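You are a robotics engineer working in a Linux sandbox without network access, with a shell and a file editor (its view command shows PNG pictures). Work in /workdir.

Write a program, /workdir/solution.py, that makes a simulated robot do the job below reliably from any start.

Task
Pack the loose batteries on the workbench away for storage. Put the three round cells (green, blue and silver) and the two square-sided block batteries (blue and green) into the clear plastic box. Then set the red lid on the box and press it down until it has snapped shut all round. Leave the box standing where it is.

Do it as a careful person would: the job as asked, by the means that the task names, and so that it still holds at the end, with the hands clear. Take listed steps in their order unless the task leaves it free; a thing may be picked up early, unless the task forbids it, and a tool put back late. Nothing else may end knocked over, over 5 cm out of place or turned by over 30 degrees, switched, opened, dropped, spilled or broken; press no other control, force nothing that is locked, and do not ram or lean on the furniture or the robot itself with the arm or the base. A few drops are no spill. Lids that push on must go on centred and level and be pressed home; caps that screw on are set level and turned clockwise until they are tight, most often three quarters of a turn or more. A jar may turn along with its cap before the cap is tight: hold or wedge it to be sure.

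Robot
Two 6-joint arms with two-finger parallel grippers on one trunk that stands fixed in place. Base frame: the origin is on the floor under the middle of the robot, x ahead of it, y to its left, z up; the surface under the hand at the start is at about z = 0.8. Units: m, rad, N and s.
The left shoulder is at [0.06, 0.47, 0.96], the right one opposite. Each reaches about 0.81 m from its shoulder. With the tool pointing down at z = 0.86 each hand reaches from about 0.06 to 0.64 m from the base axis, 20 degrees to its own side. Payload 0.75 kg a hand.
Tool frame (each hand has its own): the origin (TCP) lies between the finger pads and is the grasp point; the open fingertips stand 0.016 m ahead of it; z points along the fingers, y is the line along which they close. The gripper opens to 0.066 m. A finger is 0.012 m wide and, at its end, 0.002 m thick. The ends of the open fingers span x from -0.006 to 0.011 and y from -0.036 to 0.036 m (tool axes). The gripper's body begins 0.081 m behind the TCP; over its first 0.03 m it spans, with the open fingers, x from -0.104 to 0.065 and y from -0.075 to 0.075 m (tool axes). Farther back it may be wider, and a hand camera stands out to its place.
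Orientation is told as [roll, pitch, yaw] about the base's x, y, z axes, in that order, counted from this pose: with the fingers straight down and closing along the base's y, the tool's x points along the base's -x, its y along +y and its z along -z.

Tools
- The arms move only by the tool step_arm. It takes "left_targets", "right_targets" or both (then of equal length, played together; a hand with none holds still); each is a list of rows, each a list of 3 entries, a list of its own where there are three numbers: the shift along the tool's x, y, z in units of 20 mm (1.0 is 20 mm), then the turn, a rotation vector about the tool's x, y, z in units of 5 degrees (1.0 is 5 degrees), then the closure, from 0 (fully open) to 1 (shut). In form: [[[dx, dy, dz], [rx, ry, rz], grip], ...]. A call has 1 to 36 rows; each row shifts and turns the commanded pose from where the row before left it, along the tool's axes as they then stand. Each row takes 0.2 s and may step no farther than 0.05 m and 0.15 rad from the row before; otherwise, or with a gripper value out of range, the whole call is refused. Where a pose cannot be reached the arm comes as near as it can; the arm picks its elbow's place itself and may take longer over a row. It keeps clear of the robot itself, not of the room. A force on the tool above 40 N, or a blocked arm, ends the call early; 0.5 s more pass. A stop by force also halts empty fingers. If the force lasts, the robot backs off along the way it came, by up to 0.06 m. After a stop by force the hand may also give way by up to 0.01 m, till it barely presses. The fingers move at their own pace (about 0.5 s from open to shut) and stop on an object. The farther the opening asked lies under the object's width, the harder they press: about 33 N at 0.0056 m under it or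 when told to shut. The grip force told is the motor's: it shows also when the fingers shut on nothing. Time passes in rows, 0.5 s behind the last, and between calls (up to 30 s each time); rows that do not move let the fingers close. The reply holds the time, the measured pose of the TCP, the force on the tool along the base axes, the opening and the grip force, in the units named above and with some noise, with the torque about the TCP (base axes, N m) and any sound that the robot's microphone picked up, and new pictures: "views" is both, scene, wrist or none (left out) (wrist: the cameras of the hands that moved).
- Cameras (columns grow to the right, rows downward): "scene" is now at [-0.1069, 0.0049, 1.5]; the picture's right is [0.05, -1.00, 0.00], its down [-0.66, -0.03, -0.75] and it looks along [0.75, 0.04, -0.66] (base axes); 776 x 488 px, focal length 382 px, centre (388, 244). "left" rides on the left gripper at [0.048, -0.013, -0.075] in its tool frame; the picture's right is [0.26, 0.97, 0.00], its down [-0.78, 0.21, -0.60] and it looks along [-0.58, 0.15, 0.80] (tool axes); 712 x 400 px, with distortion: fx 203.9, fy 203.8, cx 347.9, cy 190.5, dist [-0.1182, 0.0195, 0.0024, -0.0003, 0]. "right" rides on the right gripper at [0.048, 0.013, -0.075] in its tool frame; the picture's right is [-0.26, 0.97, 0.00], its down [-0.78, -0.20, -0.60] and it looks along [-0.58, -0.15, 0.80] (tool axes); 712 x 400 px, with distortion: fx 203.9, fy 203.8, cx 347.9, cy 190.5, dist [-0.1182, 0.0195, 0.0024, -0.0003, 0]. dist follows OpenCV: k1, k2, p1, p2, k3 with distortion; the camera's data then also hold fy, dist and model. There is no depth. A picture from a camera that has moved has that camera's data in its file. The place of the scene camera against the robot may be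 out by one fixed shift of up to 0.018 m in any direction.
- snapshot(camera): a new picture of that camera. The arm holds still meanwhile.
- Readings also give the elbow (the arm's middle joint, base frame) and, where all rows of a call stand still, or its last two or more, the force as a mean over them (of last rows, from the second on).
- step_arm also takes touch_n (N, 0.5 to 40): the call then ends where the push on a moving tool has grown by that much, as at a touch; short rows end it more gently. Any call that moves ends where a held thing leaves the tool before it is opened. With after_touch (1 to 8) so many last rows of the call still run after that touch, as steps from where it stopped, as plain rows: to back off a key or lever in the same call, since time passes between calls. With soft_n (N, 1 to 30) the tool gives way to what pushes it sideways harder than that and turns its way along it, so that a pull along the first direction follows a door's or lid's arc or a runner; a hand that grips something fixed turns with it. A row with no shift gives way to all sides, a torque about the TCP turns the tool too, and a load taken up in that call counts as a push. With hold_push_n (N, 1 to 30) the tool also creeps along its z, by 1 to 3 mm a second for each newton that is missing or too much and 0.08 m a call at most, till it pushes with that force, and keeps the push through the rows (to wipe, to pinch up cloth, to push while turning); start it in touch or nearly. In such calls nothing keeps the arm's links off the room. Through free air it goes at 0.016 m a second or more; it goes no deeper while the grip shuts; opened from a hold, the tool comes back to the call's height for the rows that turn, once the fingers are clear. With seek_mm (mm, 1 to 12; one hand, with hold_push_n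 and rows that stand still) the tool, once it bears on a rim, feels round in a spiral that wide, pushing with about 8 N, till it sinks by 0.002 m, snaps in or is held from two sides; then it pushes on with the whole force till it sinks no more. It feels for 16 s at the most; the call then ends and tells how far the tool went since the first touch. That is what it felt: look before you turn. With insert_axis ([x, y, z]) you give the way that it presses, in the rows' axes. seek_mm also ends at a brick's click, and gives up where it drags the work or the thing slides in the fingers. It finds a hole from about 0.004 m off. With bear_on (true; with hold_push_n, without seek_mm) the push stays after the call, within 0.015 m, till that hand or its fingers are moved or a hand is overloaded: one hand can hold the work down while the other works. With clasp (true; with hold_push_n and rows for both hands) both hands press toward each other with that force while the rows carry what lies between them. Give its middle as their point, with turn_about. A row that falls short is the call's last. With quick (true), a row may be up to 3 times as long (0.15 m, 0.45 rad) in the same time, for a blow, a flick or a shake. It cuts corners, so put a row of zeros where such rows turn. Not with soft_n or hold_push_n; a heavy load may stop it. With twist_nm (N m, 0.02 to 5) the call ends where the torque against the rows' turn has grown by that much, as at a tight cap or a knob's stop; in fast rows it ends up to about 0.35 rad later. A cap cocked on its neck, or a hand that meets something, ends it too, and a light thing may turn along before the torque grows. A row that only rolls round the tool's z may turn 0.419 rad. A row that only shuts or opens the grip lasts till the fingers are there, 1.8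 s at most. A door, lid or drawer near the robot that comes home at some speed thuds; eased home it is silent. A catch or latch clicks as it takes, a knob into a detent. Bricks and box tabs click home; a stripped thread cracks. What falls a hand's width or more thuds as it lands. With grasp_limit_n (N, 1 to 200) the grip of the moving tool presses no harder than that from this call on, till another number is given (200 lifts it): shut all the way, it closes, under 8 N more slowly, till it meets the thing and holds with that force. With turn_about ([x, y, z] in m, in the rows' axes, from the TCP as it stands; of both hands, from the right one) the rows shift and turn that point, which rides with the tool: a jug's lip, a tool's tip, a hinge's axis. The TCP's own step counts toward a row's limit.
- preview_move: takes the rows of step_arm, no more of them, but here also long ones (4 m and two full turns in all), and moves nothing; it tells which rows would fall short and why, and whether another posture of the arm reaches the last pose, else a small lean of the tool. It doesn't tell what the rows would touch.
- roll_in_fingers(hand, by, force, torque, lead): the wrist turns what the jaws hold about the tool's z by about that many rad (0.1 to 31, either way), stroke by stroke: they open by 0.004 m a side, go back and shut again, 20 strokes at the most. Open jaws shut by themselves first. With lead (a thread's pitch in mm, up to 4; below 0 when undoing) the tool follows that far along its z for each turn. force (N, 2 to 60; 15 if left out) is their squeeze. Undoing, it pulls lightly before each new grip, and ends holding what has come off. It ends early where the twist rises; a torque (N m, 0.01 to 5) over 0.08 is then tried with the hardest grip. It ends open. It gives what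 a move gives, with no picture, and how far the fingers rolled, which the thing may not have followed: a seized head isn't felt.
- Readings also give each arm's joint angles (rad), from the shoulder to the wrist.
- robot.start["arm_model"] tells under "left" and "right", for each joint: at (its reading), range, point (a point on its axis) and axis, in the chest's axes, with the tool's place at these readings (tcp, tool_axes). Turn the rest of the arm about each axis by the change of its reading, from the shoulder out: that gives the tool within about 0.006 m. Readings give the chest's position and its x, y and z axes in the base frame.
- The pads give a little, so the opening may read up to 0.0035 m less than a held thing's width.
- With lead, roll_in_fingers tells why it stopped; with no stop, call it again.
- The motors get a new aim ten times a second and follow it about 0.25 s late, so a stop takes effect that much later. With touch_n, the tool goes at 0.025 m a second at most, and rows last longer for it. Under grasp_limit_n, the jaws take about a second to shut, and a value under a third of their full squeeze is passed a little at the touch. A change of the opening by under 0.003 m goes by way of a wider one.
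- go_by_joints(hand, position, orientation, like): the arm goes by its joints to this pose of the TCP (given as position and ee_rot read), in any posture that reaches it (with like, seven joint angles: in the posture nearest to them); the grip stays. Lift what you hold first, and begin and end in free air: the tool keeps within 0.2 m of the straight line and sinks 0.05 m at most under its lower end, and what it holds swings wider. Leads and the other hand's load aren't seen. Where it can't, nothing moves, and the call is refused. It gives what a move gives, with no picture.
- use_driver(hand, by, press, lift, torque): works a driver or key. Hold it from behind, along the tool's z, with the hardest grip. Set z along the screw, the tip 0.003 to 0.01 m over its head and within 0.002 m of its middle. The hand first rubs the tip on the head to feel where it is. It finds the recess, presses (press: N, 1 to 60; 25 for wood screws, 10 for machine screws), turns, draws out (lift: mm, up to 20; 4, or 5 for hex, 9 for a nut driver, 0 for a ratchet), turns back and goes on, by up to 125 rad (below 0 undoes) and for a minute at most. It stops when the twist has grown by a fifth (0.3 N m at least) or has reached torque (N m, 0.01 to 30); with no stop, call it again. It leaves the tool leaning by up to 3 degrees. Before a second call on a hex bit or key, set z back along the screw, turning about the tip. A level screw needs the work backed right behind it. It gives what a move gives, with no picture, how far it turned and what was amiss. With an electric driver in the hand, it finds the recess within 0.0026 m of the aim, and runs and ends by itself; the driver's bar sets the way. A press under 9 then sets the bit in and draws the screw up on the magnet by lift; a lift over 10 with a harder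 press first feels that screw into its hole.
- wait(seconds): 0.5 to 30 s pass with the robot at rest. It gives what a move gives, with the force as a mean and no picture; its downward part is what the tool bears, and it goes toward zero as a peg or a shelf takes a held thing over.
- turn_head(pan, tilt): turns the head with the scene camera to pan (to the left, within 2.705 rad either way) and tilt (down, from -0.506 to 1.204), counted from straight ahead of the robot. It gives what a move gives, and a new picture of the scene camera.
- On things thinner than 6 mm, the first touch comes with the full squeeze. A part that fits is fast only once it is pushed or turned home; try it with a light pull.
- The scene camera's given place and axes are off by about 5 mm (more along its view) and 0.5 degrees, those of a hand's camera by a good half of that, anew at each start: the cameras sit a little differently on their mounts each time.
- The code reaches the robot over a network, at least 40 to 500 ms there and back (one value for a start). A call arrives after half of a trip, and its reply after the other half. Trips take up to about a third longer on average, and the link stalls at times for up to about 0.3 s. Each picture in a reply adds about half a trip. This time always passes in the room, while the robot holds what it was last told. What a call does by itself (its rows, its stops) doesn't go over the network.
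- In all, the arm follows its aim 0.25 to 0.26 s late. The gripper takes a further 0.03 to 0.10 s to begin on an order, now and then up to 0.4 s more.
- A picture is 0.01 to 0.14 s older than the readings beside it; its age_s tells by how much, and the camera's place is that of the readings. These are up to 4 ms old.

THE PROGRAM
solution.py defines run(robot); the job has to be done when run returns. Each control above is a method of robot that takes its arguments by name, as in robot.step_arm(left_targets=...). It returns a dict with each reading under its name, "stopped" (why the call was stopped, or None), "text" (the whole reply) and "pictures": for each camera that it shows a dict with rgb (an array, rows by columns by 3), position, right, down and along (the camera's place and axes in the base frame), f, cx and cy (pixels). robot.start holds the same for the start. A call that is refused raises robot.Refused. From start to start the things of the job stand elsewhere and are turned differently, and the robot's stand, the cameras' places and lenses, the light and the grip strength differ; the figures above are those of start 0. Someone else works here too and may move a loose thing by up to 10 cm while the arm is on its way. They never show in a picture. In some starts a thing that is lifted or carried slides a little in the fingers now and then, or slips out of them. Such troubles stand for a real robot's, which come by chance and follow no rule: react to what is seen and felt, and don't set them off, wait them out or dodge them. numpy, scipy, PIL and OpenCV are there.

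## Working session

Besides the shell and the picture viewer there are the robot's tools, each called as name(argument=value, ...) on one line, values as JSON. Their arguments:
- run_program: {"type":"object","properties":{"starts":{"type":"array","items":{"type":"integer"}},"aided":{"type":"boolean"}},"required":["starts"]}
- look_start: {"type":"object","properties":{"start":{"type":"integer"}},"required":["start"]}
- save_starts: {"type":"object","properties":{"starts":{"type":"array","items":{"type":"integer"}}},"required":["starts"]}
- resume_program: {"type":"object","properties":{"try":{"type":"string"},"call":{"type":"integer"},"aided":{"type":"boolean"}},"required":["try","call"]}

Start 0 reads:
time: 0.0
left_position: [0.2744, 0.0944, 1.1052]
left_ee_rot: [0.009, 0.005, -0.002]
left_contact_force: [-0.1, -0.4, 0.4]
left_torque: [0.04, 0.01, 0.03]
left_width: 0.066
left_grip_force: 0.0
left_joint angles: [1.052, 0.295, 0.0, 1.023, 0.002, 1.834, 1.051]
left_elbow: [0.1322, 0.3449, 1.23]
right_position: [0.3178, -0.1562, 1.0472]
right_ee_rot: [-0.007, 0.005, 0.0]
right_contact_force: [-0.5, 0.7, -0.1]
right_torque: [0.0, -0.05, 0.02]
right_width: 0.066
right_grip_force: 0.1
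right_joint angles: [0.883, 0.164, 0.0, 1.403, 0.0, 1.583, 0.881]
right_elbow: [0.128, -0.3871, 1.246]
chest position: [0.0001, 0.0, 0.9599]
chest axes: [[1.0, -0.0002, 0.0], [0.0002, 1.0, 0.0], [0.0, 0.0, 1.0]]
head pan, tilt: [0.047, 0.723]
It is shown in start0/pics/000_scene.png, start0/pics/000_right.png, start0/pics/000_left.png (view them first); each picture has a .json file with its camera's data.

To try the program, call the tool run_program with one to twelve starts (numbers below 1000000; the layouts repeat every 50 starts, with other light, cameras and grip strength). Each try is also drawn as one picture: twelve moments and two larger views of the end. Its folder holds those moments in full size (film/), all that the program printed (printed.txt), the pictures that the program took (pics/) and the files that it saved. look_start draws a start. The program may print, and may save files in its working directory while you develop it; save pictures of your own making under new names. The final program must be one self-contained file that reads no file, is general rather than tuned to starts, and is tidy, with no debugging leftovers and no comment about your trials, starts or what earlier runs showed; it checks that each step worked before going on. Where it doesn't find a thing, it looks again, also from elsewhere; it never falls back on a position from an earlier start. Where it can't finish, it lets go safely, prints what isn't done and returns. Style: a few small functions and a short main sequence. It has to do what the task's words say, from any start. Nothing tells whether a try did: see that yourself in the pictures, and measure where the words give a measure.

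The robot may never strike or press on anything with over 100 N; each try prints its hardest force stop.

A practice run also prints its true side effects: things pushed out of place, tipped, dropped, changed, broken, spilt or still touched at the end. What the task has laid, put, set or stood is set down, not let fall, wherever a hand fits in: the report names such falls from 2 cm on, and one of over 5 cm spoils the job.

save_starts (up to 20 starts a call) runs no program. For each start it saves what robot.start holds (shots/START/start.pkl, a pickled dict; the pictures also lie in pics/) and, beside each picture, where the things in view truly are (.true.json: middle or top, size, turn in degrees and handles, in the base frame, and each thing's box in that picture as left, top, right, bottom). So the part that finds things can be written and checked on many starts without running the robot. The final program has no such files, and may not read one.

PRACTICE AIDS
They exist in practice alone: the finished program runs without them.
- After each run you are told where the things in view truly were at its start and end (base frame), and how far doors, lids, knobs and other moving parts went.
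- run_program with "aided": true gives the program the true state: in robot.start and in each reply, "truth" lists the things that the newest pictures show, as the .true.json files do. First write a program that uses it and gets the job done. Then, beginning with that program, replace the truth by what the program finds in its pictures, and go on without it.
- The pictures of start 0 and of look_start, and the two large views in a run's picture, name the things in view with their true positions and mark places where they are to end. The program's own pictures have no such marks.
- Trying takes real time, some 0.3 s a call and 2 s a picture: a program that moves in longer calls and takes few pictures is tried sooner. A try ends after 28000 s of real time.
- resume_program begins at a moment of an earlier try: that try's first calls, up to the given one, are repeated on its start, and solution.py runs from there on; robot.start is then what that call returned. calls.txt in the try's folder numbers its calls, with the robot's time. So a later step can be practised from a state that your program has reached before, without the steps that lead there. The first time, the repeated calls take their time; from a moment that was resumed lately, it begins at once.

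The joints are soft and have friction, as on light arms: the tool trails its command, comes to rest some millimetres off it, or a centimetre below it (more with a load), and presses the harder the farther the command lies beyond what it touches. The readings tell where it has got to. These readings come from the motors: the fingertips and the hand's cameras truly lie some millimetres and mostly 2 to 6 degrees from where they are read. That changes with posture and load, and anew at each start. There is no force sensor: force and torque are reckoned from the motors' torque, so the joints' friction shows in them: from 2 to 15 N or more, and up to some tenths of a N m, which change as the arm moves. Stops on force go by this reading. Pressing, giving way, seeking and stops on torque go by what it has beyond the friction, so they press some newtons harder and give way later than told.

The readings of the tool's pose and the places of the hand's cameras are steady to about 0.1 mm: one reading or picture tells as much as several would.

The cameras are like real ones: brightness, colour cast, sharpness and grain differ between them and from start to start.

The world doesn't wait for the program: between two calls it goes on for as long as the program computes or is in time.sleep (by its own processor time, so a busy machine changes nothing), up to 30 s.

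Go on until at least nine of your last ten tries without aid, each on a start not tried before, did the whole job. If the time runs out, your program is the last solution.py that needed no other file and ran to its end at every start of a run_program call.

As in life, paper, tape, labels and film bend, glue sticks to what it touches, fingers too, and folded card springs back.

```bash
cd /workdir && ls -laR . | head -50 && cat start0/pics/*.json; nproc; free -g; python3 -c "import cv2, scipy, numpy; print(cv2.__version__, scipy.__version__, numpy.__version__)"; pip list 2>/dev/null
```

```text
.:
total 16
drwxr-xr-x  4 agent agent 4096 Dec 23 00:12 .
drwxr-xr-x 22 root  root  4096 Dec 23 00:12 ..
drwxr-xr-x  2 agent agent 4096 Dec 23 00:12 pics
drwxr-xr-x  3 agent agent 4096 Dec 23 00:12 start0

./pics:
total 8
drwxr-xr-x 2 agent agent 4096 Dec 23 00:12 .
drwxr-xr-x 4 agent agent 4096 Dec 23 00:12 ..

./start0:
total 12
drwxr-xr-x 3 agent agent 4096 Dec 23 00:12 .
drwxr-xr-x 4 agent agent 4096 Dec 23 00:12 ..
drwxr-xr-x 2 agent agent 4096 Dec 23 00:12 pics

./start0/pics:
total 1288
drwxr-xr-x 2 agent agent   4096 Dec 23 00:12 .
drwxr-xr-x 3 agent agent   4096 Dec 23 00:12 ..
-rw-r--r-- 1 agent agent    273 Jan  1  1970 000_left.json
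-rw-r--r-- 1 agent agent 350127 Jan  1  1970 000_left.png
-rw-r--r-- 1 agent agent    275 Jan  1  1970 000_right.json
-rw-r--r-- 1 agent agent 389228 Jan  1  1970 000_right.png
-rw-r--r-- 1 agent agent    196 Jan  1  1970 000_scene.json
-rw-r--r-- 1 agent agent 549357 Jan  1  1970 000_scene.png
{"position": [0.2265, 0.0805, 1.1794], "right": [-0.2542, 0.9671, 0.0077], "down": [0.779, 0.2, 0.5943], "along": [0.5731, 0.1571, -0.8043], "f": 203.9, "cx": 347.9, "cy": 190.5, "fy": 203.8, "dist": [-0.1182, 0.0195, 0.0024, -0.0003, 0], "model": "radial", "age_s": 0.082}{"position": [0.2702, -0.1434, 1.1221], "right": [0.2558, 0.9667, -0.01], "down": [0.7786, -0.1998, 0.5948], "along": [0.573, -0.16, -0.8038], "f": 203.9, "cx": 347.9, "cy": 190.5, "fy": 203.8, "dist": [-0.1182, 0.0195, 0.0024, -0.0003, 0], "model": "radial", "age_s": 0.071}{"position": [-0.1069, 0.0049, 1.5], "right": [0.0476, -0.9989, 0.0], "down": [-0.6604, -0.0315, -0.7502], "along": [0.7494, 0.0357, -0.6612], "f": 381.7, "cx": 388.0, "cy": 244.0, "age_s": 0.088}2
               total        used        free      shared  buff/cache   available
Mem:               3           0           3           0           0           3
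Swap:              0           0           0
4.12.0 1.16.1 2.3.5
```

View /workdir/start0/pics/000_scene.png

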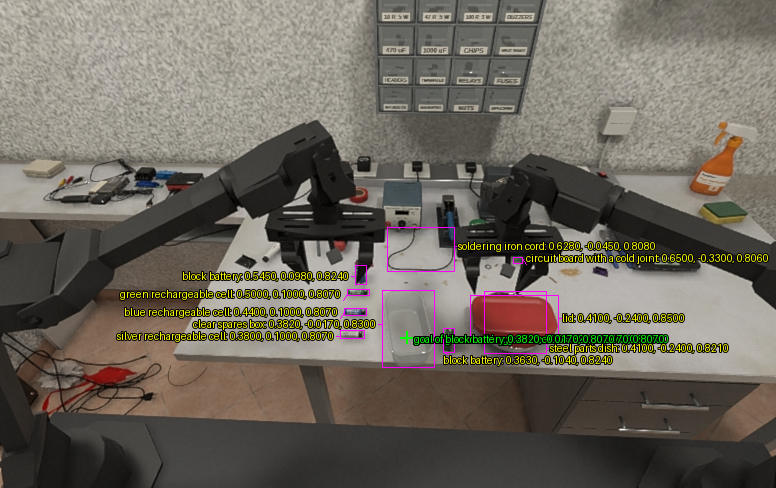

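View /workdir/start0/pics/000_right.png

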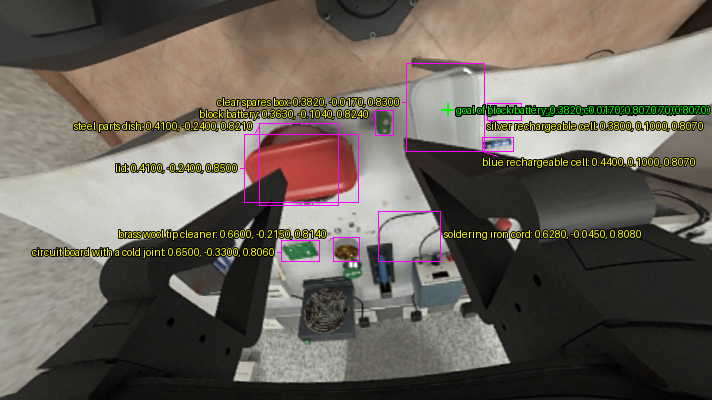

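View /workdir/start0/pics/000_left.png

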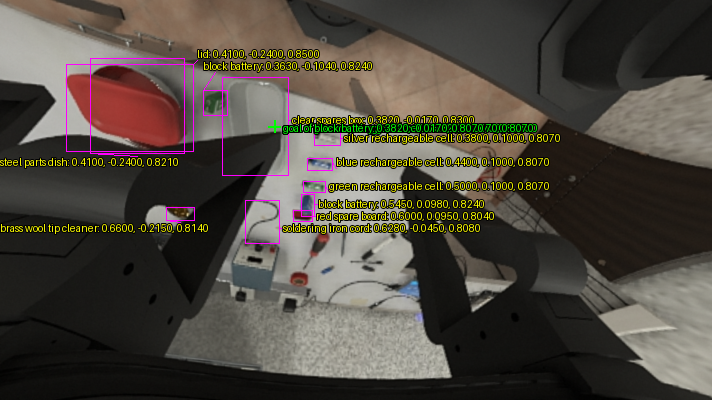

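save_starts(starts=[0,1,2,3,4,5,6,7,8,9,10,11,12,13,14,15,16,17,18,19])

```text
shots/0: start.pkl, pics/000_scene.true.json, pics/000_right.true.json, pics/000_left.true.json
shots/1: start.pkl, pics/000_scene.true.json, pics/000_right.true.json, pics/000_left.true.json
shots/2: start.pkl, pics/000_scene.true.json, pics/000_right.true.json, pics/000_left.true.json
shots/3: start.pkl, pics/000_scene.true.json, pics/000_right.true.json, pics/000_left.true.json
shots/4: start.pkl, pics/000_scene.true.json, pics/000_right.true.json, pics/000_left.true.json
shots/5: start.pkl, pics/000_scene.true.json, pics/000_right.true.json, pics/000_left.true.json
shots/6: start.pkl, pics/000_scene.true.json, pics/000_right.true.json, pics/000_left.true.json
shots/7: start.pkl, pics/000_scene.true.json, pics/000_right.true.json, pics/000_left.true.json
shots/8: start.pkl, pics/000_scene.true.json, pics/000_right.true.json, pics/000_left.true.json
shots/9: start.pkl, pics/000_scene.true.json, pics/000_right.true.json, pics/000_left.true.json
shots/10: start.pkl, pics/000_scene.true.json, pics/000_right.true.json, pics/000_left.true.json
shots/11: start.pkl, pics/000_scene.true.json, pics/000_right.true.json, pics/000_left.true.json
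shots/12: start.pkl, pics/000_scene.true.json, pics/000_right.true.json, pics/000_left.true.json
shots/13: start.pkl, pics/000_scene.true.json, pics/000_right.true.json, pics/000_left.true.json
shots/14: start.pkl, pics/000_scene.true.json, pics/000_right.true.json, pics/000_left.true.json
shots/15: start.pkl, pics/000_scene.true.json, pics/000_right.true.json, pics/000_left.true.json
shots/16: start.pkl, pics/000_scene.true.json, pics/000_right.true.json, pics/000_left.true.json
shots/17: start.pkl, pics/000_scene.true.json, pics/000_right.true.json, pics/000_left.true.json
shots/18: start.pkl, pics/000_scene.true.json, pics/000_right.true.json, pics/000_left.true.json
shots/19: start.pkl, pics/000_scene.true.json, pics/000_right.true.json, pics/000_left.true.json
```

look_start(start=1)

```text
time: 0.0
left_position: [0.3273, 0.2604, 1.0477]
left_ee_rot: [0.005, 0.009, 0.0]
left_contact_force: [-0.5, 0.9, -0.1]
left_torque: [-0.03, -0.05, -0.01]
left_width: 0.066
left_grip_force: 0.0
left_joint angles: [0.665, -0.058, 0.0, 1.681, 0.002, 1.531, 0.663]
left_elbow: [0.0928, 0.444, 1.2631]
right_position: [0.2834, -0.0585, 1.0455]
right_ee_rot: [-0.011, 0.007, 0.002]
right_contact_force: [-0.3, 0.9, 1.0]
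right_torque: [-0.03, 0.01, 0.0]
right_width: 0.066
right_grip_force: 0.1
right_joint angles: [1.073, 0.405, 0.0, 1.058, 0.002, 1.693, 1.072]
right_elbow: [0.1431, -0.3181, 1.2122]
chest position: [-0.0, 0.0002, 0.9602]
chest axes: [[1.0, 0.0, 0.0], [0.0, 1.0, 0.0], [0.0, 0.0, 1.0]]
head pan, tilt: [-0.098, 0.876]
pictures: runs/002_start1/pics/000_scene.png, runs/002_start1/pics/000_right.png, runs/002_start1/pics/000_left.png
```

```bash
cd /workdir && ls -R shots/0; cat shots/0/pics/000_scene.true.json; python3 -c "
import pickle,pprint
d=pickle.load(open('shots/0/start.pkl','rb'))
for k,v in d.items():
    if k=='pictures':
        for c,p in v.items(): print(c,{a:(b if a!='rgb' else b.shape) for a,b in p.items()})
    else: print(k); pprint.pprint(v,width=200)
"
```

```text
shots/0:
pics
start.pkl

shots/0/pics:
000_left.json
000_left.png
000_left.true.json
000_right.json
000_right.png
000_right.true.json
000_scene.json
000_scene.png
000_scene.true.json
{"time_s": 0.0, "things": [{"name": "green rechargeable cell", "centre": [0.5, 0.1, 0.807], "size": [0.014, 0.014, 0.05], "yaw": 0.0, "tilt": 90, "foot_top_z": [0.8, 0.813], "box": [347, 289, 369, 295]}, {"name": "clear spares box", "centre": [0.382, -0.017, 0.83], "size": [0.162, 0.09, 0.061], "yaw": -171.0, "tilt": 0, "foot_top_z": [0.8, 0.861], "box": [382, 290, 434, 367]}, {"name": "blue rechargeable cell", "centre": [0.44, 0.1, 0.807], "size": [0.014, 0.014, 0.05], "yaw": 0.0, "tilt": 90, "foot_top_z": [0.8, 0.813], "box": [344, 308, 366, 315]}, {"name": "silver rechargeable cell", "centre": [0.38, 0.1, 0.807], "size": [0.014, 0.014, 0.05], "yaw": 0.0, "tilt": 90, "foot_top_z": [0.8, 0.813], "box": [340, 330, 364, 338]}, {"name": "block battery", "centre": [0.545, 0.098, 0.824], "size": [0.026, 0.018, 0.048],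 "yaw": -146.0, "tilt": 0, "foot_top_z": [0.8, 0.848], "box": [355, 265, 366, 284]}, {"name": "block battery", "centre": [0.363, -0.104, 0.824], "size": [0.026, 0.018, 0.048], "yaw": 168.0, "tilt": 0, "foot_top_z": [0.8, 0.848], "box": [443, 328, 454, 352]}, {"name": "lid", "centre": [0.41, -0.24, 0.85], "size": [0.17, 0.098, 0.017], "yaw": -90.0, "tilt": 0, "foot_top_z": [0.842, 0.859], "box": [470, 295, 558, 338]}, {"name": "steel parts dish", "centre": [0.41, -0.24, 0.821], "size": [0.15, 0.146, 0.042], "yaw": -90.0, "tilt": 0, "foot_top_z": [0.8, 0.842], "box": [484, 291, 546, 353]}, {"name": "soldering iron cord", "centre": [0.628, -0.045, 0.808], "corners": [[0.731, -0.036, 0.822], [0.599, 0.032, 0.802], [0.586, -0.092, 0.802], [0.66, -0.135, 0.838]], "top_z": 0.838, "box": [387, 227, 454, 271]}, {"name": "brass wool tip cleaner", "centre": [0.66, -0.215, 0.814], "size": [0.062, 0.06, 0.029], "yaw": -90.0, "tilt": 0, "foot_top_z": [0.8, 0.829]}, {"name": "red spare board", "centre": [0.6, 0.095, 0.804], "size": [0.048, 0.026, 0.009], "yaw": -79.0, "tilt": 0, "foot_top_z": [0.8, 0.809]}, {"name": "circuit board with a cold joint", "centre": [0.65, -0.33, 0.806], "size": [0.08, 0.055, 0.012], "yaw": -84.0, "tilt": 0, "foot_top_z": [0.8, 0.812], "box": [513, 257, 522, 263]}]}stopped
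None
text
('time: 0.0\n'
 'left_position: [0.2744, 0.0944, 1.1052]\n'
 'left_ee_rot: [0.009, 0.005, -0.002]\n'
 'left_contact_force: [-0.1, -0.4, 0.4]\n'
 'left_torque: [0.04, 0.01, 0.03]\n'
 'left_width: 0.066\n'
 'left_grip_force: 0.0\n'
 'left_joint angles: [1.052, 0.295, 0.0, 1.023, 0.002, 1.834, 1.051]\n'
 'left_elbow: [0.1322, 0.3449, 1.23]\n'
 'right_position: [0.3178, -0.1562, 1.0472]\n'
 'right_ee_rot: [-0.007, 0.005, 0.0]\n'
 'right_contact_force: [-0.5, 0.7, -0.1]\n'
 'right_torque: [0.0, -0.05, 0.02]\n'
 'right_width: 0.066\n'
 'right_grip_force: 0.1\n'
 'right_joint angles: [0.883, 0.164, 0.0, 1.403, 0.0, 1.583, 0.881]\n'
 'right_elbow: [0.128, -0.3871, 1.246]\n'
 'chest position: [0.0001, 0.0, 0.9599]\n'
 'chest axes: [[1.0, -0.0002, 0.0], [0.0002, 1.0, 0.0], [0.0, 0.0, 1.0]]\n'
 'head pan, tilt: [0.047, 0.723]')
time
0.0
left_position
[0.2744, 0.0944, 1.1052]
left_ee_rot
[0.009, 0.005, -0.002]
left_contact_force
[-0.1, -0.4, 0.4]
left_torque
[0.04, 0.01, 0.03]
left_width
0.066
left_grip_force
0.0
left_joint angles
[1.052, 0.295, 0.0, 1.023, 0.002, 1.834, 1.051]
left_elbow
[0.1322, 0.3449, 1.23]
right_position
[0.3178, -0.1562, 1.0472]
right_ee_rot
[-0.007, 0.005, 0.0]
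right_contact_force
[-0.5, 0.7, -0.1]
right_torque
[0.0, -0.05, 0.02]
right_width
0.066
right_grip_force
0.1
right_joint angles
[0.883, 0.164, 0.0, 1.403, 0.0, 1.583, 0.881]
right_elbow
[0.128, -0.3871, 1.246]
chest position
[0.0001, 0.0, 0.9599]
chest axes
[[1.0, -0.0002, 0.0], [0.0002, 1.0, 0.0], [0.0, 0.0, 1.0]]
head pan, tilt
[0.047, 0.723]
scene {'position': array([-0.1069,  0.0049,  1.5   ]), 'right': array([ 0.0476, -0.9989,  0.    ]), 'down': array([-0.6604, -0.0315, -0.7502]), 'along': array([ 0.7494,  0.0357, -0.6612]), 'f': 381.7, 'cx': 388.0, 'cy': 244.0, 'age_s': 0.088, 'rgb': (488, 776, 3)}
right {'position': array([ 0.2702, -0.1434,  1.1221]), 'right': array([ 0.2558,  0.9667, -0.01  ]), 'down': array([ 0.7786, -0.1998,  0.5948]), 'along': array([ 0.573 , -0.16  , -0.8038]), 'f': 203.9, 'cx': 347.9, 'cy': 190.5, 'fy': 203.8, 'dist': array([-0.1182,  0.0195,  0.0024, -0.0003,  0.    ]), 'model': 'radial', 'age_s': 0.071, 'rgb': (400, 712, 3)}
left {'position': array([0.2265, 0.0805, 1.1794]), 'right': array([-0.2542,  0.9671,  0.0077]), 'down': array([0.779 , 0.2   , 0.5943]), 'along': array([ 0.5731,  0.1571, -0.8043]), 'f': 203.9, 'cx': 347.9, 'cy': 190.5, 'fy': 203.8, 'dist': array([-0.1182,  0.0195,  0.0024, -0.0003,  0.    ]), 'model': 'radial', 'age_s': 0.082, 'rgb': (400, 712, 3)}
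arm_model
{'left': {'at': [1.05174, 0.29479, 0.0, 1.02329, 0.0014, 1.83382, 1.05051],
          'axis': [[0.0, 0.0, -1.0], [0.8683, 0.4961, 0.0], [0.0, 0.0, 0.0], [0.8683, 0.4961, 0.0], [-0.4803, 0.8407, -0.2502], [0.8684, 0.4958, -0.0013], [0.0062, -0.0082, 0.9999]],
          'point': [[0.06, 0.47, -0.048], [0.06, 0.47, 0.0], [0.06, 0.47, 0.0], [0.1315, 0.3449, 0.2698], [0.2276, 0.1767, 0.3198], [0.2756, 0.0927, 0.3448], [0.2749, 0.0935, 0.2401]],
          'range': [[-3.05433, 3.05433], [-1.81514, 1.22173], [0.0, 0.0], [0.03491, 3.10669], [-3.05433, 3.05433], [-1.8326, 2.19911], [-3.05433, 3.05433]],
          'slides': [False, False, False, False, False, False, False],
          'tcp': [0.2744, 0.0943, 0.1451],
          'tool_axes': [[-1.0, 0.0008, 0.0054], [0.0008, 1.0, 0.0082], [-0.0054, 0.0082, -1.0]]},
 'right': {'at': [0.88279, 0.16441, 0.0, 1.40412, 0.0, 1.58301, 0.88087],
           'axis': [[0.0, 0.0, 1.0], [-0.7725, 0.635, 0.0], [0.0, 0.0, 0.0], [-0.7725, 0.635, 0.0], [0.635, 0.7725, 0.0023], [-0.7725, 0.635, 0.0001], [-0.0063, -0.0076, -1.0]],
           'point': [[0.06, -0.47, -0.0481], [0.06, -0.47, 0.0], [0.06, -0.47, 0.0], [0.1285, -0.3867, 0.2862], [0.2555, -0.2322, 0.2867], [0.319, -0.1549, 0.2869], [0.3183, -0.1557, 0.1822]],
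           'range': [[-3.05433, 3.05433], [-1.81514, 1.22173], [0.0, 0.0], [0.03491, 3.10669], [-3.05433, 3.05433], [-1.8326, 2.19911], [-3.05433, 3.05433]],
           'slides': [False, False, False, False, False, False, False],
           'tcp': [0.3178, -0.1564, 0.0872],
           'tool_axes': [[-1.0, -0.001, 0.0055], [-0.001, 1.0, -0.0076], [-0.0055, -0.0076, -1.0]]}}
```

View /workdir/runs/002_start1/pics/000_scene.png

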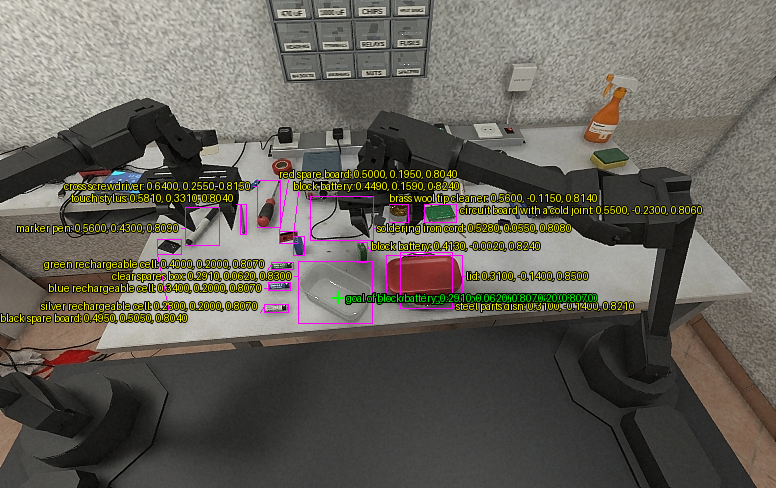

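```bash
cd /workdir && cat > /workdir/tab.py <<'E'
import json,sys,glob,pickle
def truth(s):
    T={}
    for c in ('scene','left','right'):
        for t in json.load(open(f'shots/{s}/pics/000_{c}.true.json'))['things']:
            T[(t['name'],tuple(t['centre']))]=t
    return list(T.values())
if __name__=='__main__':
  for s in map(int,sys.argv[1:]):
    d=pickle.load(open(f'shots/{s}/start.pkl','rb'))
    print('==',s,d['head pan, tilt'],d['pictures']['scene']['position'],d['pictures']['scene']['f'],d['pictures']['left']['f'],d['pictures']['left']['dist'],d['left_position'],d['right_position'])
    for t in truth(s):
        if any(k in t['name'] for k in ('cell','batt','lid','box','dish')):
            print('   ',t['name'][:14].ljust(14),t['centre'],t.get('size'),t.get('yaw'),t.get('tilt'),t.get('foot_top_z'))
E
python3 tab.py $(seq 0 19)
```

```text
== 0 [0.047, 0.723] [-0.1069  0.0049  1.5   ] 381.7 203.9 [-0.1182  0.0195  0.0024 -0.0003  0.    ] [0.2744, 0.0944, 1.1052] [0.3178, -0.1562, 1.0472]
    green recharge [0.5, 0.1, 0.807] [0.014, 0.014, 0.05] 0.0 90 [0.8, 0.813]
    clear spares b [0.382, -0.017, 0.83] [0.162, 0.09, 0.061] -171.0 0 [0.8, 0.861]
    blue rechargea [0.44, 0.1, 0.807] [0.014, 0.014, 0.05] 0.0 90 [0.8, 0.813]
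    silver recharg [0.38, 0.1, 0.807] [0.014, 0.014, 0.05] 0.0 90 [0.8, 0.813]
    block battery  [0.545, 0.098, 0.824] [0.026, 0.018, 0.048] -146.0 0 [0.8, 0.848]
    block battery  [0.363, -0.104, 0.824] [0.026, 0.018, 0.048] 168.0 0 [0.8, 0.848]
    lid            [0.41, -0.24, 0.85] [0.17, 0.098, 0.017] -90.0 0 [0.842, 0.859]
    steel parts di [0.41, -0.24, 0.821] [0.15, 0.146, 0.042] -90.0 0 [0.8, 0.842]
== 1 [-0.098, 0.876] [-0.1169 -0.0088  1.4853] 337.1 203.9 [-0.1182  0.0195  0.0024 -0.0003  0.    ] [0.3273, 0.2604, 1.0477] [0.2834, -0.0585, 1.0455]
    green recharge [0.4, 0.2, 0.807] [0.014, 0.014, 0.05] 0.0 90 [0.8, 0.813]
    clear spares b [0.291, 0.062, 0.83] [0.162, 0.09, 0.061] 54.0 0 [0.8, 0.861]
    blue rechargea [0.34, 0.2, 0.807] [0.014, 0.014, 0.05] 0.0 90 [0.8, 0.813]
    silver recharg [0.28, 0.2, 0.807] [0.014, 0.014, 0.05] 0.0 90 [0.8, 0.813]
    block battery  [0.449, 0.159, 0.824] [0.026, 0.018, 0.048] 173.0 0 [0.8, 0.848]
    block battery  [0.413, -0.002, 0.824] [0.026, 0.018, 0.048] -159.0 0 [0.8, 0.848]
    lid            [0.31, -0.14, 0.85] [0.17, 0.098, 0.017] -90.0 0 [0.842, 0.859]
    steel parts di [0.31, -0.14, 0.821] [0.15, 0.146, 0.042] -90.0 0 [0.8, 0.842]
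== 2 [0.208, 1.049] [-0.1313  0.0159  1.4708] 357.3 203.9 [-0.1182  0.0195  0.0024 -0.0003  0.    ] [0.2672, 0.1145, 1.0967] [0.2663, -0.1139, 1.1078]
    green recharge [0.5, 0.15, 0.807] [0.014, 0.014, 0.05] 0.0 90 [0.8, 0.813]
    clear spares b [0.391, 0.015, 0.83] [0.162, 0.09, 0.061] -68.0 0 [0.8, 0.861]
    blue rechargea [0.44, 0.15, 0.807] [0.014, 0.014, 0.05] 0.0 90 [0.8, 0.813]
    silver recharg [0.38, 0.15, 0.807] [0.014, 0.014, 0.05] 0.0 90 [0.8, 0.813]
    block battery  [0.503, 0.096, 0.824] [0.026, 0.018, 0.048] -17.0 0 [0.8, 0.848]
    block battery  [0.522, -0.025, 0.824] [0.026, 0.018, 0.048] -8.0 0 [0.8, 0.848]
    lid            [0.41, -0.19, 0.85] [0.17, 0.098, 0.017] -90.0 0 [0.842, 0.859]
    steel parts di [0.41, -0.19, 0.821] [0.15, 0.146, 0.042] -90.0 0 [0.8, 0.842]
== 3 [0.278, 0.838] [-0.1174  0.0256  1.4889] 329.3 203.9 [-0.1182  0.0195  0.0024 -0.0003  0.    ] [0.2921, 0.201, 1.1038] [0.2844, -0.0553, 1.0453]
    green recharge [0.4, 0.2, 0.807] [0.014, 0.014, 0.05] 0.0 90 [0.8, 0.813]
    clear spares b [0.28, 0.025, 0.83] [0.162, 0.09, 0.061] 4.0 0 [0.8, 0.861]
    blue rechargea [0.34, 0.2, 0.807] [0.014, 0.014, 0.05] 0.0 90 [0.8, 0.813]
    silver recharg [0.28, 0.2, 0.807] [0.014, 0.014, 0.05] 0.0 90 [0.8, 0.813]
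    block battery  [0.37, 0.131, 0.824] [0.026, 0.018, 0.048] -96.0 0 [0.8, 0.848]
    block battery  [0.419, 0.018, 0.824] [0.026, 0.018, 0.048] -156.0 0 [0.8, 0.848]
    lid            [0.31, -0.14, 0.85] [0.17, 0.098, 0.017] -90.0 0 [0.842, 0.859]
    steel parts di [0.31, -0.14, 0.821] [0.15, 0.146, 0.042] -90.0 0 [0.8, 0.842]
== 4 [0.218, 0.991] [-0.1269  0.0177  1.4753] 309.6 203.9 [-0.1182  0.0195  0.0024 -0.0003  0.    ] [0.3669, 0.2583, 1.0706] [0.3418, -0.0912, 1.0456]
    green recharge [0.5, 0.2, 0.807] [0.014, 0.014, 0.05] 0.0 90 [0.8, 0.813]
    clear spares b [0.411, 0.044, 0.83] [0.162, 0.09, 0.061] 154.0 0 [0.8, 0.861]
    blue rechargea [0.44, 0.2, 0.807] [0.014, 0.014, 0.05] 0.0 90 [0.8, 0.813]
    silver recharg [0.38, 0.2, 0.807] [0.014, 0.014, 0.05] 0.0 90 [0.8, 0.813]
    block battery  [0.561, 0.082, 0.824] [0.026, 0.018, 0.048] -128.0 0 [0.8, 0.848]
    block battery  [0.554, -0.061, 0.824] [0.026, 0.018, 0.048] -131.0 0 [0.8, 0.848]
    lid            [0.41, -0.14, 0.85] [0.17, 0.098, 0.017] -90.0 0 [0.842, 0.859]
    steel parts di [0.41, -0.14, 0.821] [0.15, 0.146, 0.042] -90.0 0 [0.8, 0.842]
== 5 [0.293, 1.063] [-0.1341  0.0219  1.4698] 387.8 203.9 [-0.1182  0.0195  0.0024 -0.0003  0.    ] [0.2663, 0.1161, 1.1059] [0.3299, -0.1293, 1.0467]
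    green recharge [0.45, 0.15, 0.807] [0.014, 0.014, 0.05] 0.0 90 [0.8, 0.813]
    clear spares b [0.317, 0.013, 0.83] [0.162, 0.09, 0.061] -82.0 0 [0.8, 0.861]
    blue rechargea [0.39, 0.15, 0.807] [0.014, 0.014, 0.05] 0.0 90 [0.8, 0.813]
    silver recharg [0.33, 0.15, 0.807] [0.014, 0.014, 0.05] 0.0 90 [0.8, 0.813]
    block battery  [0.444, 0.0, 0.824] [0.026, 0.018, 0.048] -56.0 0 [0.8, 0.848]
    block battery  [0.418, -0.057, 0.824] [0.026, 0.018, 0.048] -175.0 0 [0.8, 0.848]
    lid            [0.36, -0.19, 0.85] [0.17, 0.098, 0.017] -90.0 0 [0.842, 0.859]
    steel parts di [0.36, -0.19, 0.821] [0.15, 0.146, 0.042] -90.0 0 [0.8, 0.842]
== 6 [-0.279, 1.019] [-0.1304 -0.022   1.4731] 387.3 203.9 [-0.1182  0.0195  0.0024 -0.0003  0.    ] [0.3583, 0.2162, 1.0474] [0.3375, -0.1066, 1.0463]
    green recharge [0.5, 0.15, 0.807] [0.014, 0.014, 0.05] 0.0 90 [0.8, 0.813]
    clear spares b [0.37, 0.012, 0.83] [0.162, 0.09, 0.061] -81.0 0 [0.8, 0.861]
    blue rechargea [0.44, 0.15, 0.807] [0.014, 0.014, 0.05] 0.0 90 [0.8, 0.813]
    silver recharg [0.38, 0.15, 0.807] [0.014, 0.014, 0.05] 0.0 90 [0.8, 0.813]
    block battery  [0.453, 0.0, 0.824] [0.026, 0.018, 0.048] -102.0 0 [0.8, 0.848]
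    block battery  [0.557, -0.126, 0.824] [0.026, 0.018, 0.048] -27.0 0 [0.8, 0.848]
    lid            [0.41, -0.19, 0.85] [0.17, 0.098, 0.017] -90.0 0 [0.842, 0.859]
    steel parts di [0.41, -0.19, 0.821] [0.15, 0.146, 0.042] -90.0 0 [0.8, 0.842]
== 7 [0.117, 0.97] [-0.1239  0.0098  1.4771] 366.7 203.9 [-0.1182  0.0195  0.0024 -0.0003  0.    ] [0.3269, 0.1381, 1.0465] [0.2703, -0.1052, 1.1072]
    green recharge [0.45, 0.1, 0.807] [0.014, 0.014, 0.05] 0.0 90 [0.8, 0.813]
    clear spares b [0.326, -0.036, 0.83] [0.162, 0.09, 0.061] 117.0 0 [0.8, 0.861]
    blue rechargea [0.39, 0.1, 0.807] [0.014, 0.014, 0.05] 0.0 90 [0.8, 0.813]
    silver recharg [0.33, 0.1, 0.807] [0.014, 0.014, 0.05] 0.0 90 [0.8, 0.813]
    block battery  [0.467, 0.006, 0.824] [0.026, 0.018, 0.048] 14.0 0 [0.8, 0.848]
    block battery  [0.434, -0.065, 0.824] [0.026, 0.018, 0.048] -11.0 0 [0.8, 0.848]
    lid            [0.36, -0.24, 0.85] [0.17, 0.098, 0.017] -90.0 0 [0.842, 0.859]
    steel parts di [0.36, -0.24, 0.821] [0.15, 0.146, 0.042] -90.0 0 [0.8, 0.842]
== 8 [-0.265, 0.909] [-0.1219 -0.0231  1.4823] 380.0 203.9 [-0.1182  0.0195  0.0024 -0.0003  0.    ] [0.3479, 0.6925, 1.0338] [0.2621, -0.1244, 1.0955]
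    green recharge [0.5, 0.1, 0.807] [0.014, 0.014, 0.05] 0.0 90 [0.8, 0.813]
    clear spares b [0.39, -0.05, 0.83] [0.162, 0.09, 0.061] -90.0 0 [0.8, 0.861]
    blue rechargea [0.44, 0.1, 0.807] [0.014, 0.014, 0.05] 0.0 90 [0.8, 0.813]
    silver recharg [0.38, 0.1, 0.807] [0.014, 0.014, 0.05] 0.0 90 [0.8, 0.813]
    block battery  [0.49, -0.032, 0.824] [0.026, 0.018, 0.048] 47.0 0 [0.8, 0.848]
    block battery  [0.527, -0.235, 0.824] [0.026, 0.018, 0.048] -71.0 0 [0.8, 0.848]
    lid            [0.41, -0.24, 0.85] [0.17, 0.098, 0.017] -90.0 0 [0.842, 0.859]
    steel parts di [0.41, -0.24, 0.821] [0.15, 0.146, 0.042] -90.0 0 [0.8, 0.842]
== 9 [0.185, 1.019] [-0.1287  0.0147  1.473 ] 383.7 203.9 [-0.1182  0.0195  0.0024 -0.0003  0.    ] [0.2652, 0.1185, 1.1066] [0.3145, -0.1618, 1.1078]
    green recharge [0.45, 0.1, 0.807] [0.014, 0.014, 0.05] 0.0 90 [0.8, 0.813]
    clear spares b [0.318, -0.051, 0.83] [0.162, 0.09, 0.061] -89.0 0 [0.8, 0.861]
    blue rechargea [0.39, 0.1, 0.807] [0.014, 0.014, 0.05] 0.0 90 [0.8, 0.813]
    silver recharg [0.33, 0.1, 0.807] [0.014, 0.014, 0.05] 0.0 90 [0.8, 0.813]
    block battery  [0.48, -0.056, 0.824] [0.026, 0.018, 0.048] 115.0 0 [0.8, 0.848]
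    block battery  [0.467, -0.101, 0.824] [0.026, 0.018, 0.048] 95.0 0 [0.8, 0.848]
    lid            [0.36, -0.24, 0.85] [0.17, 0.098, 0.017] -90.0 0 [0.842, 0.859]
    steel parts di [0.36, -0.24, 0.821] [0.15, 0.146, 0.042] -90.0 0 [0.8, 0.842]
== 10 [-0.017, 1.077] [-1.3220e-01 -1.3000e-03  1.4686e+00] 377.4 203.9 [-0.1182  0.0195  0.0024 -0.0003  0.    ] [0.3088, 0.1741, 1.0845] [0.2739, -0.0955, 1.0813]
    green recharge [0.45, 0.15, 0.807] [0.014, 0.014, 0.05] 0.0 90 [0.8, 0.813]
    clear spares b [0.335, -0.028, 0.83] [0.162, 0.09, 0.061] 7.0 0 [0.8, 0.861]
    blue rechargea [0.39, 0.15, 0.807] [0.014, 0.014, 0.05] 0.0 90 [0.8, 0.813]
    silver recharg [0.33, 0.15, 0.807] [0.014, 0.014, 0.05] 0.0 90 [0.8, 0.813]
    block battery  [0.465, 0.066, 0.824] [0.026, 0.018, 0.048] -55.0 0 [0.8, 0.848]
    block battery  [0.498, -0.162, 0.824] [0.026, 0.018, 0.048] 70.0 0 [0.8, 0.848]
    lid            [0.36, -0.19, 0.85] [0.17, 0.098, 0.017] -90.0 0 [0.842, 0.859]
    steel parts di [0.36, -0.19, 0.821] [0.15, 0.146, 0.042] -90.0 0 [0.8, 0.842]
== 11 [0.253, 0.939] [-0.1237  0.0215  1.4797] 364.1 203.9 [-0.1182  0.0195  0.0024 -0.0003  0.    ] [0.3152, 0.2759, 1.1336] [0.288, -0.035, 1.0463]
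    green recharge [0.4, 0.2, 0.807] [0.014, 0.014, 0.05] 0.0 90 [0.8, 0.813]
    clear spares b [0.322, 0.068, 0.83] [0.162, 0.09, 0.061] 90.0 0 [0.8, 0.861]
    blue rechargea [0.34, 0.2, 0.807] [0.014, 0.014, 0.05] 0.0 90 [0.8, 0.813]
    silver recharg [0.28, 0.2, 0.807] [0.014, 0.014, 0.05] 0.0 90 [0.8, 0.813]
    block battery  [0.461, 0.194, 0.824] [0.026, 0.018, 0.048] -19.0 0 [0.8, 0.848]
    block battery  [0.437, 0.024, 0.824] [0.026, 0.018, 0.048] -83.0 0 [0.8, 0.848]
    lid            [0.31, -0.14, 0.85] [0.17, 0.098, 0.017] -90.0 0 [0.842, 0.859]
    steel parts di [0.31, -0.14, 0.821] [0.15, 0.146, 0.042] -90.0 0 [0.8, 0.842]
== 12 [0.108, 0.934] [-0.1211  0.0093  1.4802] 330.9 203.9 [-0.1182  0.0195  0.0024 -0.0003  0.    ] [0.3057, 0.1797, 1.1111] [0.281, -0.0708, 1.0464]
    green recharge [0.5, 0.15, 0.807] [0.014, 0.014, 0.05] 0.0 90 [0.8, 0.813]
    clear spares b [0.39, 0.0, 0.83] [0.162, 0.09, 0.061] -90.0 0 [0.8, 0.861]
    blue rechargea [0.44, 0.15, 0.807] [0.014, 0.014, 0.05] 0.0 90 [0.8, 0.813]
    silver recharg [0.38, 0.15, 0.807] [0.014, 0.014, 0.05] 0.0 90 [0.8, 0.813]
    block battery  [0.531, 0.031, 0.824] [0.026, 0.018, 0.048] 138.0 0 [0.8, 0.848]
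    block battery  [0.473, 0.032, 0.824] [0.026, 0.018, 0.048] 92.0 0 [0.8, 0.848]
    lid            [0.41, -0.19, 0.85] [0.17, 0.098, 0.017] -90.0 0 [0.842, 0.859]
    steel parts di [0.41, -0.19, 0.821] [0.15, 0.146, 0.042] -90.0 0 [0.8, 0.842]
== 13 [0.243, 1.011] [-0.129   0.0193  1.4738] 357.9 203.9 [-0.1182  0.0195  0.0024 -0.0003  0.    ] [0.3352, 0.115, 1.0465] [0.3194, -0.1525, 1.0464]
    green recharge [0.45, 0.1, 0.807] [0.014, 0.014, 0.05] 0.0 90 [0.8, 0.813]
    clear spares b [0.327, -0.036, 0.83] [0.162, 0.09, 0.061] 109.0 0 [0.8, 0.861]
    blue rechargea [0.39, 0.1, 0.807] [0.014, 0.014, 0.05] 0.0 90 [0.8, 0.813]
    silver recharg [0.33, 0.1, 0.807] [0.014, 0.014, 0.05] 0.0 90 [0.8, 0.813]
    block battery  [0.51, 0.066, 0.824] [0.026, 0.018, 0.048] 113.0 0 [0.8, 0.848]
    block battery  [0.494, -0.23, 0.824] [0.026, 0.018, 0.048] 77.0 0 [0.8, 0.848]
    lid            [0.36, -0.24, 0.85] [0.17, 0.098, 0.017] -90.0 0 [0.842, 0.859]
    steel parts di [0.36, -0.24, 0.821] [0.15, 0.146, 0.042] -90.0 0 [0.8, 0.842]
== 14 [0.283, 0.965] [-0.1263  0.0234  1.4776] 354.6 203.9 [-0.1182  0.0195  0.0024 -0.0003  0.    ] [0.2887, 0.2055, 1.1209] [0.2812, -0.0695, 1.0464]
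    green recharge [0.45, 0.2, 0.807] [0.014, 0.014, 0.05] 0.0 90 [0.8, 0.813]
    clear spares b [0.343, 0.093, 0.83] [0.162, 0.09, 0.061] 171.0 0 [0.8, 0.861]
    blue rechargea [0.39, 0.2, 0.807] [0.014, 0.014, 0.05] 0.0 90 [0.8, 0.813]
    silver recharg [0.33, 0.2, 0.807] [0.014, 0.014, 0.05] 0.0 90 [0.8, 0.813]
    block battery  [0.514, 0.069, 0.824] [0.026, 0.018, 0.048] 172.0 0 [0.8, 0.848]
    block battery  [0.467, 0.108, 0.824] [0.026, 0.018, 0.048] -146.0 0 [0.8, 0.848]
    lid            [0.36, -0.14, 0.85] [0.17, 0.098, 0.017] -90.0 0 [0.842, 0.859]
    steel parts di [0.36, -0.14, 0.821] [0.15, 0.146, 0.042] -90.0 0 [0.8, 0.842]
== 15 [0.269, 1.035] [-0.1314  0.0208  1.4718] 331.1 203.9 [-0.1182  0.0195  0.0024 -0.0003  0.    ] [0.3595, 0.215, 1.0465] [0.2872, -0.0375, 1.0446]
    green recharge [0.45, 0.2, 0.807] [0.014, 0.014, 0.05] 0.0 90 [0.8, 0.813]
    clear spares b [0.337, 0.098, 0.83] [0.162, 0.09, 0.061] -10.0 0 [0.8, 0.861]
    blue rechargea [0.39, 0.2, 0.807] [0.014, 0.014, 0.05] 0.0 90 [0.8, 0.813]
    silver recharg [0.33, 0.2, 0.807] [0.014, 0.014, 0.05] 0.0 90 [0.8, 0.813]
    block battery  [0.507, -0.013, 0.824] [0.026, 0.018, 0.048] -78.0 0 [0.8, 0.848]
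    block battery  [0.433, -0.022, 0.824] [0.026, 0.018, 0.048] -178.0 0 [0.8, 0.848]
    lid            [0.36, -0.14, 0.85] [0.17, 0.098, 0.017] -90.0 0 [0.842, 0.859]
    steel parts di [0.36, -0.14, 0.821] [0.15, 0.146, 0.042] -90.0 0 [0.8, 0.842]
== 16 [0.298, 0.86] [-0.1194  0.0269  1.4867] 343.2 203.9 [-0.1182  0.0195  0.0024 -0.0003  0.    ] [0.3325, 0.1221, 1.0463] [0.3338, -0.118, 1.0464]
    green recharge [0.45, 0.15, 0.807] [0.014, 0.014, 0.05] 0.0 90 [0.8, 0.813]
    clear spares b [0.339, -0.036, 0.83] [0.162, 0.09, 0.061] -175.0 0 [0.8, 0.861]
    blue rechargea [0.39, 0.15, 0.807] [0.014, 0.014, 0.05] 0.0 90 [0.8, 0.813]
    silver recharg [0.33, 0.15, 0.807] [0.014, 0.014, 0.05] 0.0 90 [0.8, 0.813]
    block battery  [0.395, 0.066, 0.824] [0.026, 0.018, 0.048] 24.0 0 [0.8, 0.848]
    block battery  [0.49, -0.119, 0.824] [0.026, 0.018, 0.048] 59.0 0 [0.8, 0.848]
    lid            [0.36, -0.19, 0.85] [0.17, 0.098, 0.017] -90.0 0 [0.842, 0.859]
    steel parts di [0.36, -0.19, 0.821] [0.15, 0.146, 0.042] -90.0 0 [0.8, 0.842]
== 17 [0.051, 0.991] [-0.1252  0.0041  1.4753] 384.8 203.9 [-0.1182  0.0195  0.0024 -0.0003  0.    ] [0.2815, 0.071, 1.0784] [0.3276, -0.1335, 1.0459]
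    green recharge [0.5, 0.1, 0.807] [0.014, 0.014, 0.05] 0.0 90 [0.8, 0.813]
    clear spares b [0.386, -0.037, 0.83] [0.162, 0.09, 0.061] 147.0 0 [0.8, 0.861]
    blue rechargea [0.44, 0.1, 0.807] [0.014, 0.014, 0.05] 0.0 90 [0.8, 0.813]
    silver recharg [0.38, 0.1, 0.807] [0.014, 0.014, 0.05] 0.0 90 [0.8, 0.813]
    block battery  [0.549, -0.026, 0.824] [0.026, 0.018, 0.048] -44.0 0 [0.8, 0.848]
    block battery  [0.51, -0.159, 0.824] [0.026, 0.018, 0.048] 100.0 0 [0.8, 0.848]
    lid            [0.41, -0.24, 0.85] [0.17, 0.098, 0.017] -90.0 0 [0.842, 0.859]
    steel parts di [0.41, -0.24, 0.821] [0.15, 0.146, 0.042] -90.0 0 [0.8, 0.842]
== 18 [0.251, 1.035] [-0.131   0.0196  1.4719] 301.0 203.9 [-0.1182  0.0195  0.0024 -0.0003  0.    ] [0.351, 0.2278, 1.0852] [0.2766, -0.0863, 1.0722]
    green recharge [0.4, 0.2, 0.807] [0.014, 0.014, 0.05] 0.0 90 [0.8, 0.813]
    clear spares b [0.287, 0.042, 0.83] [0.162, 0.09, 0.061] -2.0 0 [0.8, 0.861]
    blue rechargea [0.34, 0.2, 0.807] [0.014, 0.014, 0.05] 0.0 90 [0.8, 0.813]
    silver recharg [0.28, 0.2, 0.807] [0.014, 0.014, 0.05] 0.0 90 [0.8, 0.813]
    block battery  [0.46, 0.021, 0.824] [0.026, 0.018, 0.048] -26.0 0 [0.8, 0.848]
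    block battery  [0.463, -0.042, 0.824] [0.026, 0.018, 0.048] 139.0 0 [0.8, 0.848]
    lid            [0.31, -0.14, 0.85] [0.17, 0.098, 0.017] -90.0 0 [0.842, 0.859]
    steel parts di [0.31, -0.14, 0.821] [0.15, 0.146, 0.042] -90.0 0 [0.8, 0.842]
== 19 [0.185, 0.845] [-0.1159  0.017   1.4882] 374.5 203.9 [-0.1182  0.0195  0.0024 -0.0003  0.    ] [0.3642, 0.206, 1.047] [0.2722, -0.1013, 1.0961]
    green recharge [0.5, 0.15, 0.807] [0.014, 0.014, 0.05] 0.0 90 [0.8, 0.813]
    clear spares b [0.385, -0.002, 0.83] [0.162, 0.09, 0.061] 35.0 0 [0.8, 0.861]
    blue rechargea [0.44, 0.15, 0.807] [0.014, 0.014, 0.05] 0.0 90 [0.8, 0.813]
    silver recharg [0.38, 0.15, 0.807] [0.014, 0.014, 0.05] 0.0 90 [0.8, 0.813]
    block battery  [0.549, 0.163, 0.824] [0.026, 0.018, 0.048] -166.0 0 [0.8, 0.848]
    block battery  [0.536, -0.005, 0.824] [0.026, 0.018, 0.048] 169.0 0 [0.8, 0.848]
    lid            [0.41, -0.19, 0.85] [0.17, 0.098, 0.017] -90.0 0 [0.842, 0.859]
    steel parts di [0.41, -0.19, 0.821] [0.15, 0.146, 0.042] -90.0 0 [0.8, 0.842]
```

```bash
cd /workdir && cat > crop.py <<'E'
import sys,cv2
# crop.py in out x0 y0 x1 y1 scale
i,o=sys.argv[1:3]; x0,y0,x1,y1=map(int,sys.argv[3:7]); s=float(sys.argv[7])
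im=cv2.imread(i)[y0:y1,x0:x1]
cv2.imwrite(o,cv2.resize(im,None,fx=s,fy=s,interpolation=cv2.INTER_CUBIC))
E
mkdir -p v; python3 crop.py shots/0/pics/000_scene.png v/a.png 320 220 600 390 5;  python3 crop.py shots/0/pics/000_right.png v/b.png 220 40 540 260 4; python3 crop.py shots/0/pics/000_left.png v/c.png 50 40 370 260 4
```

```text
(no output)
```

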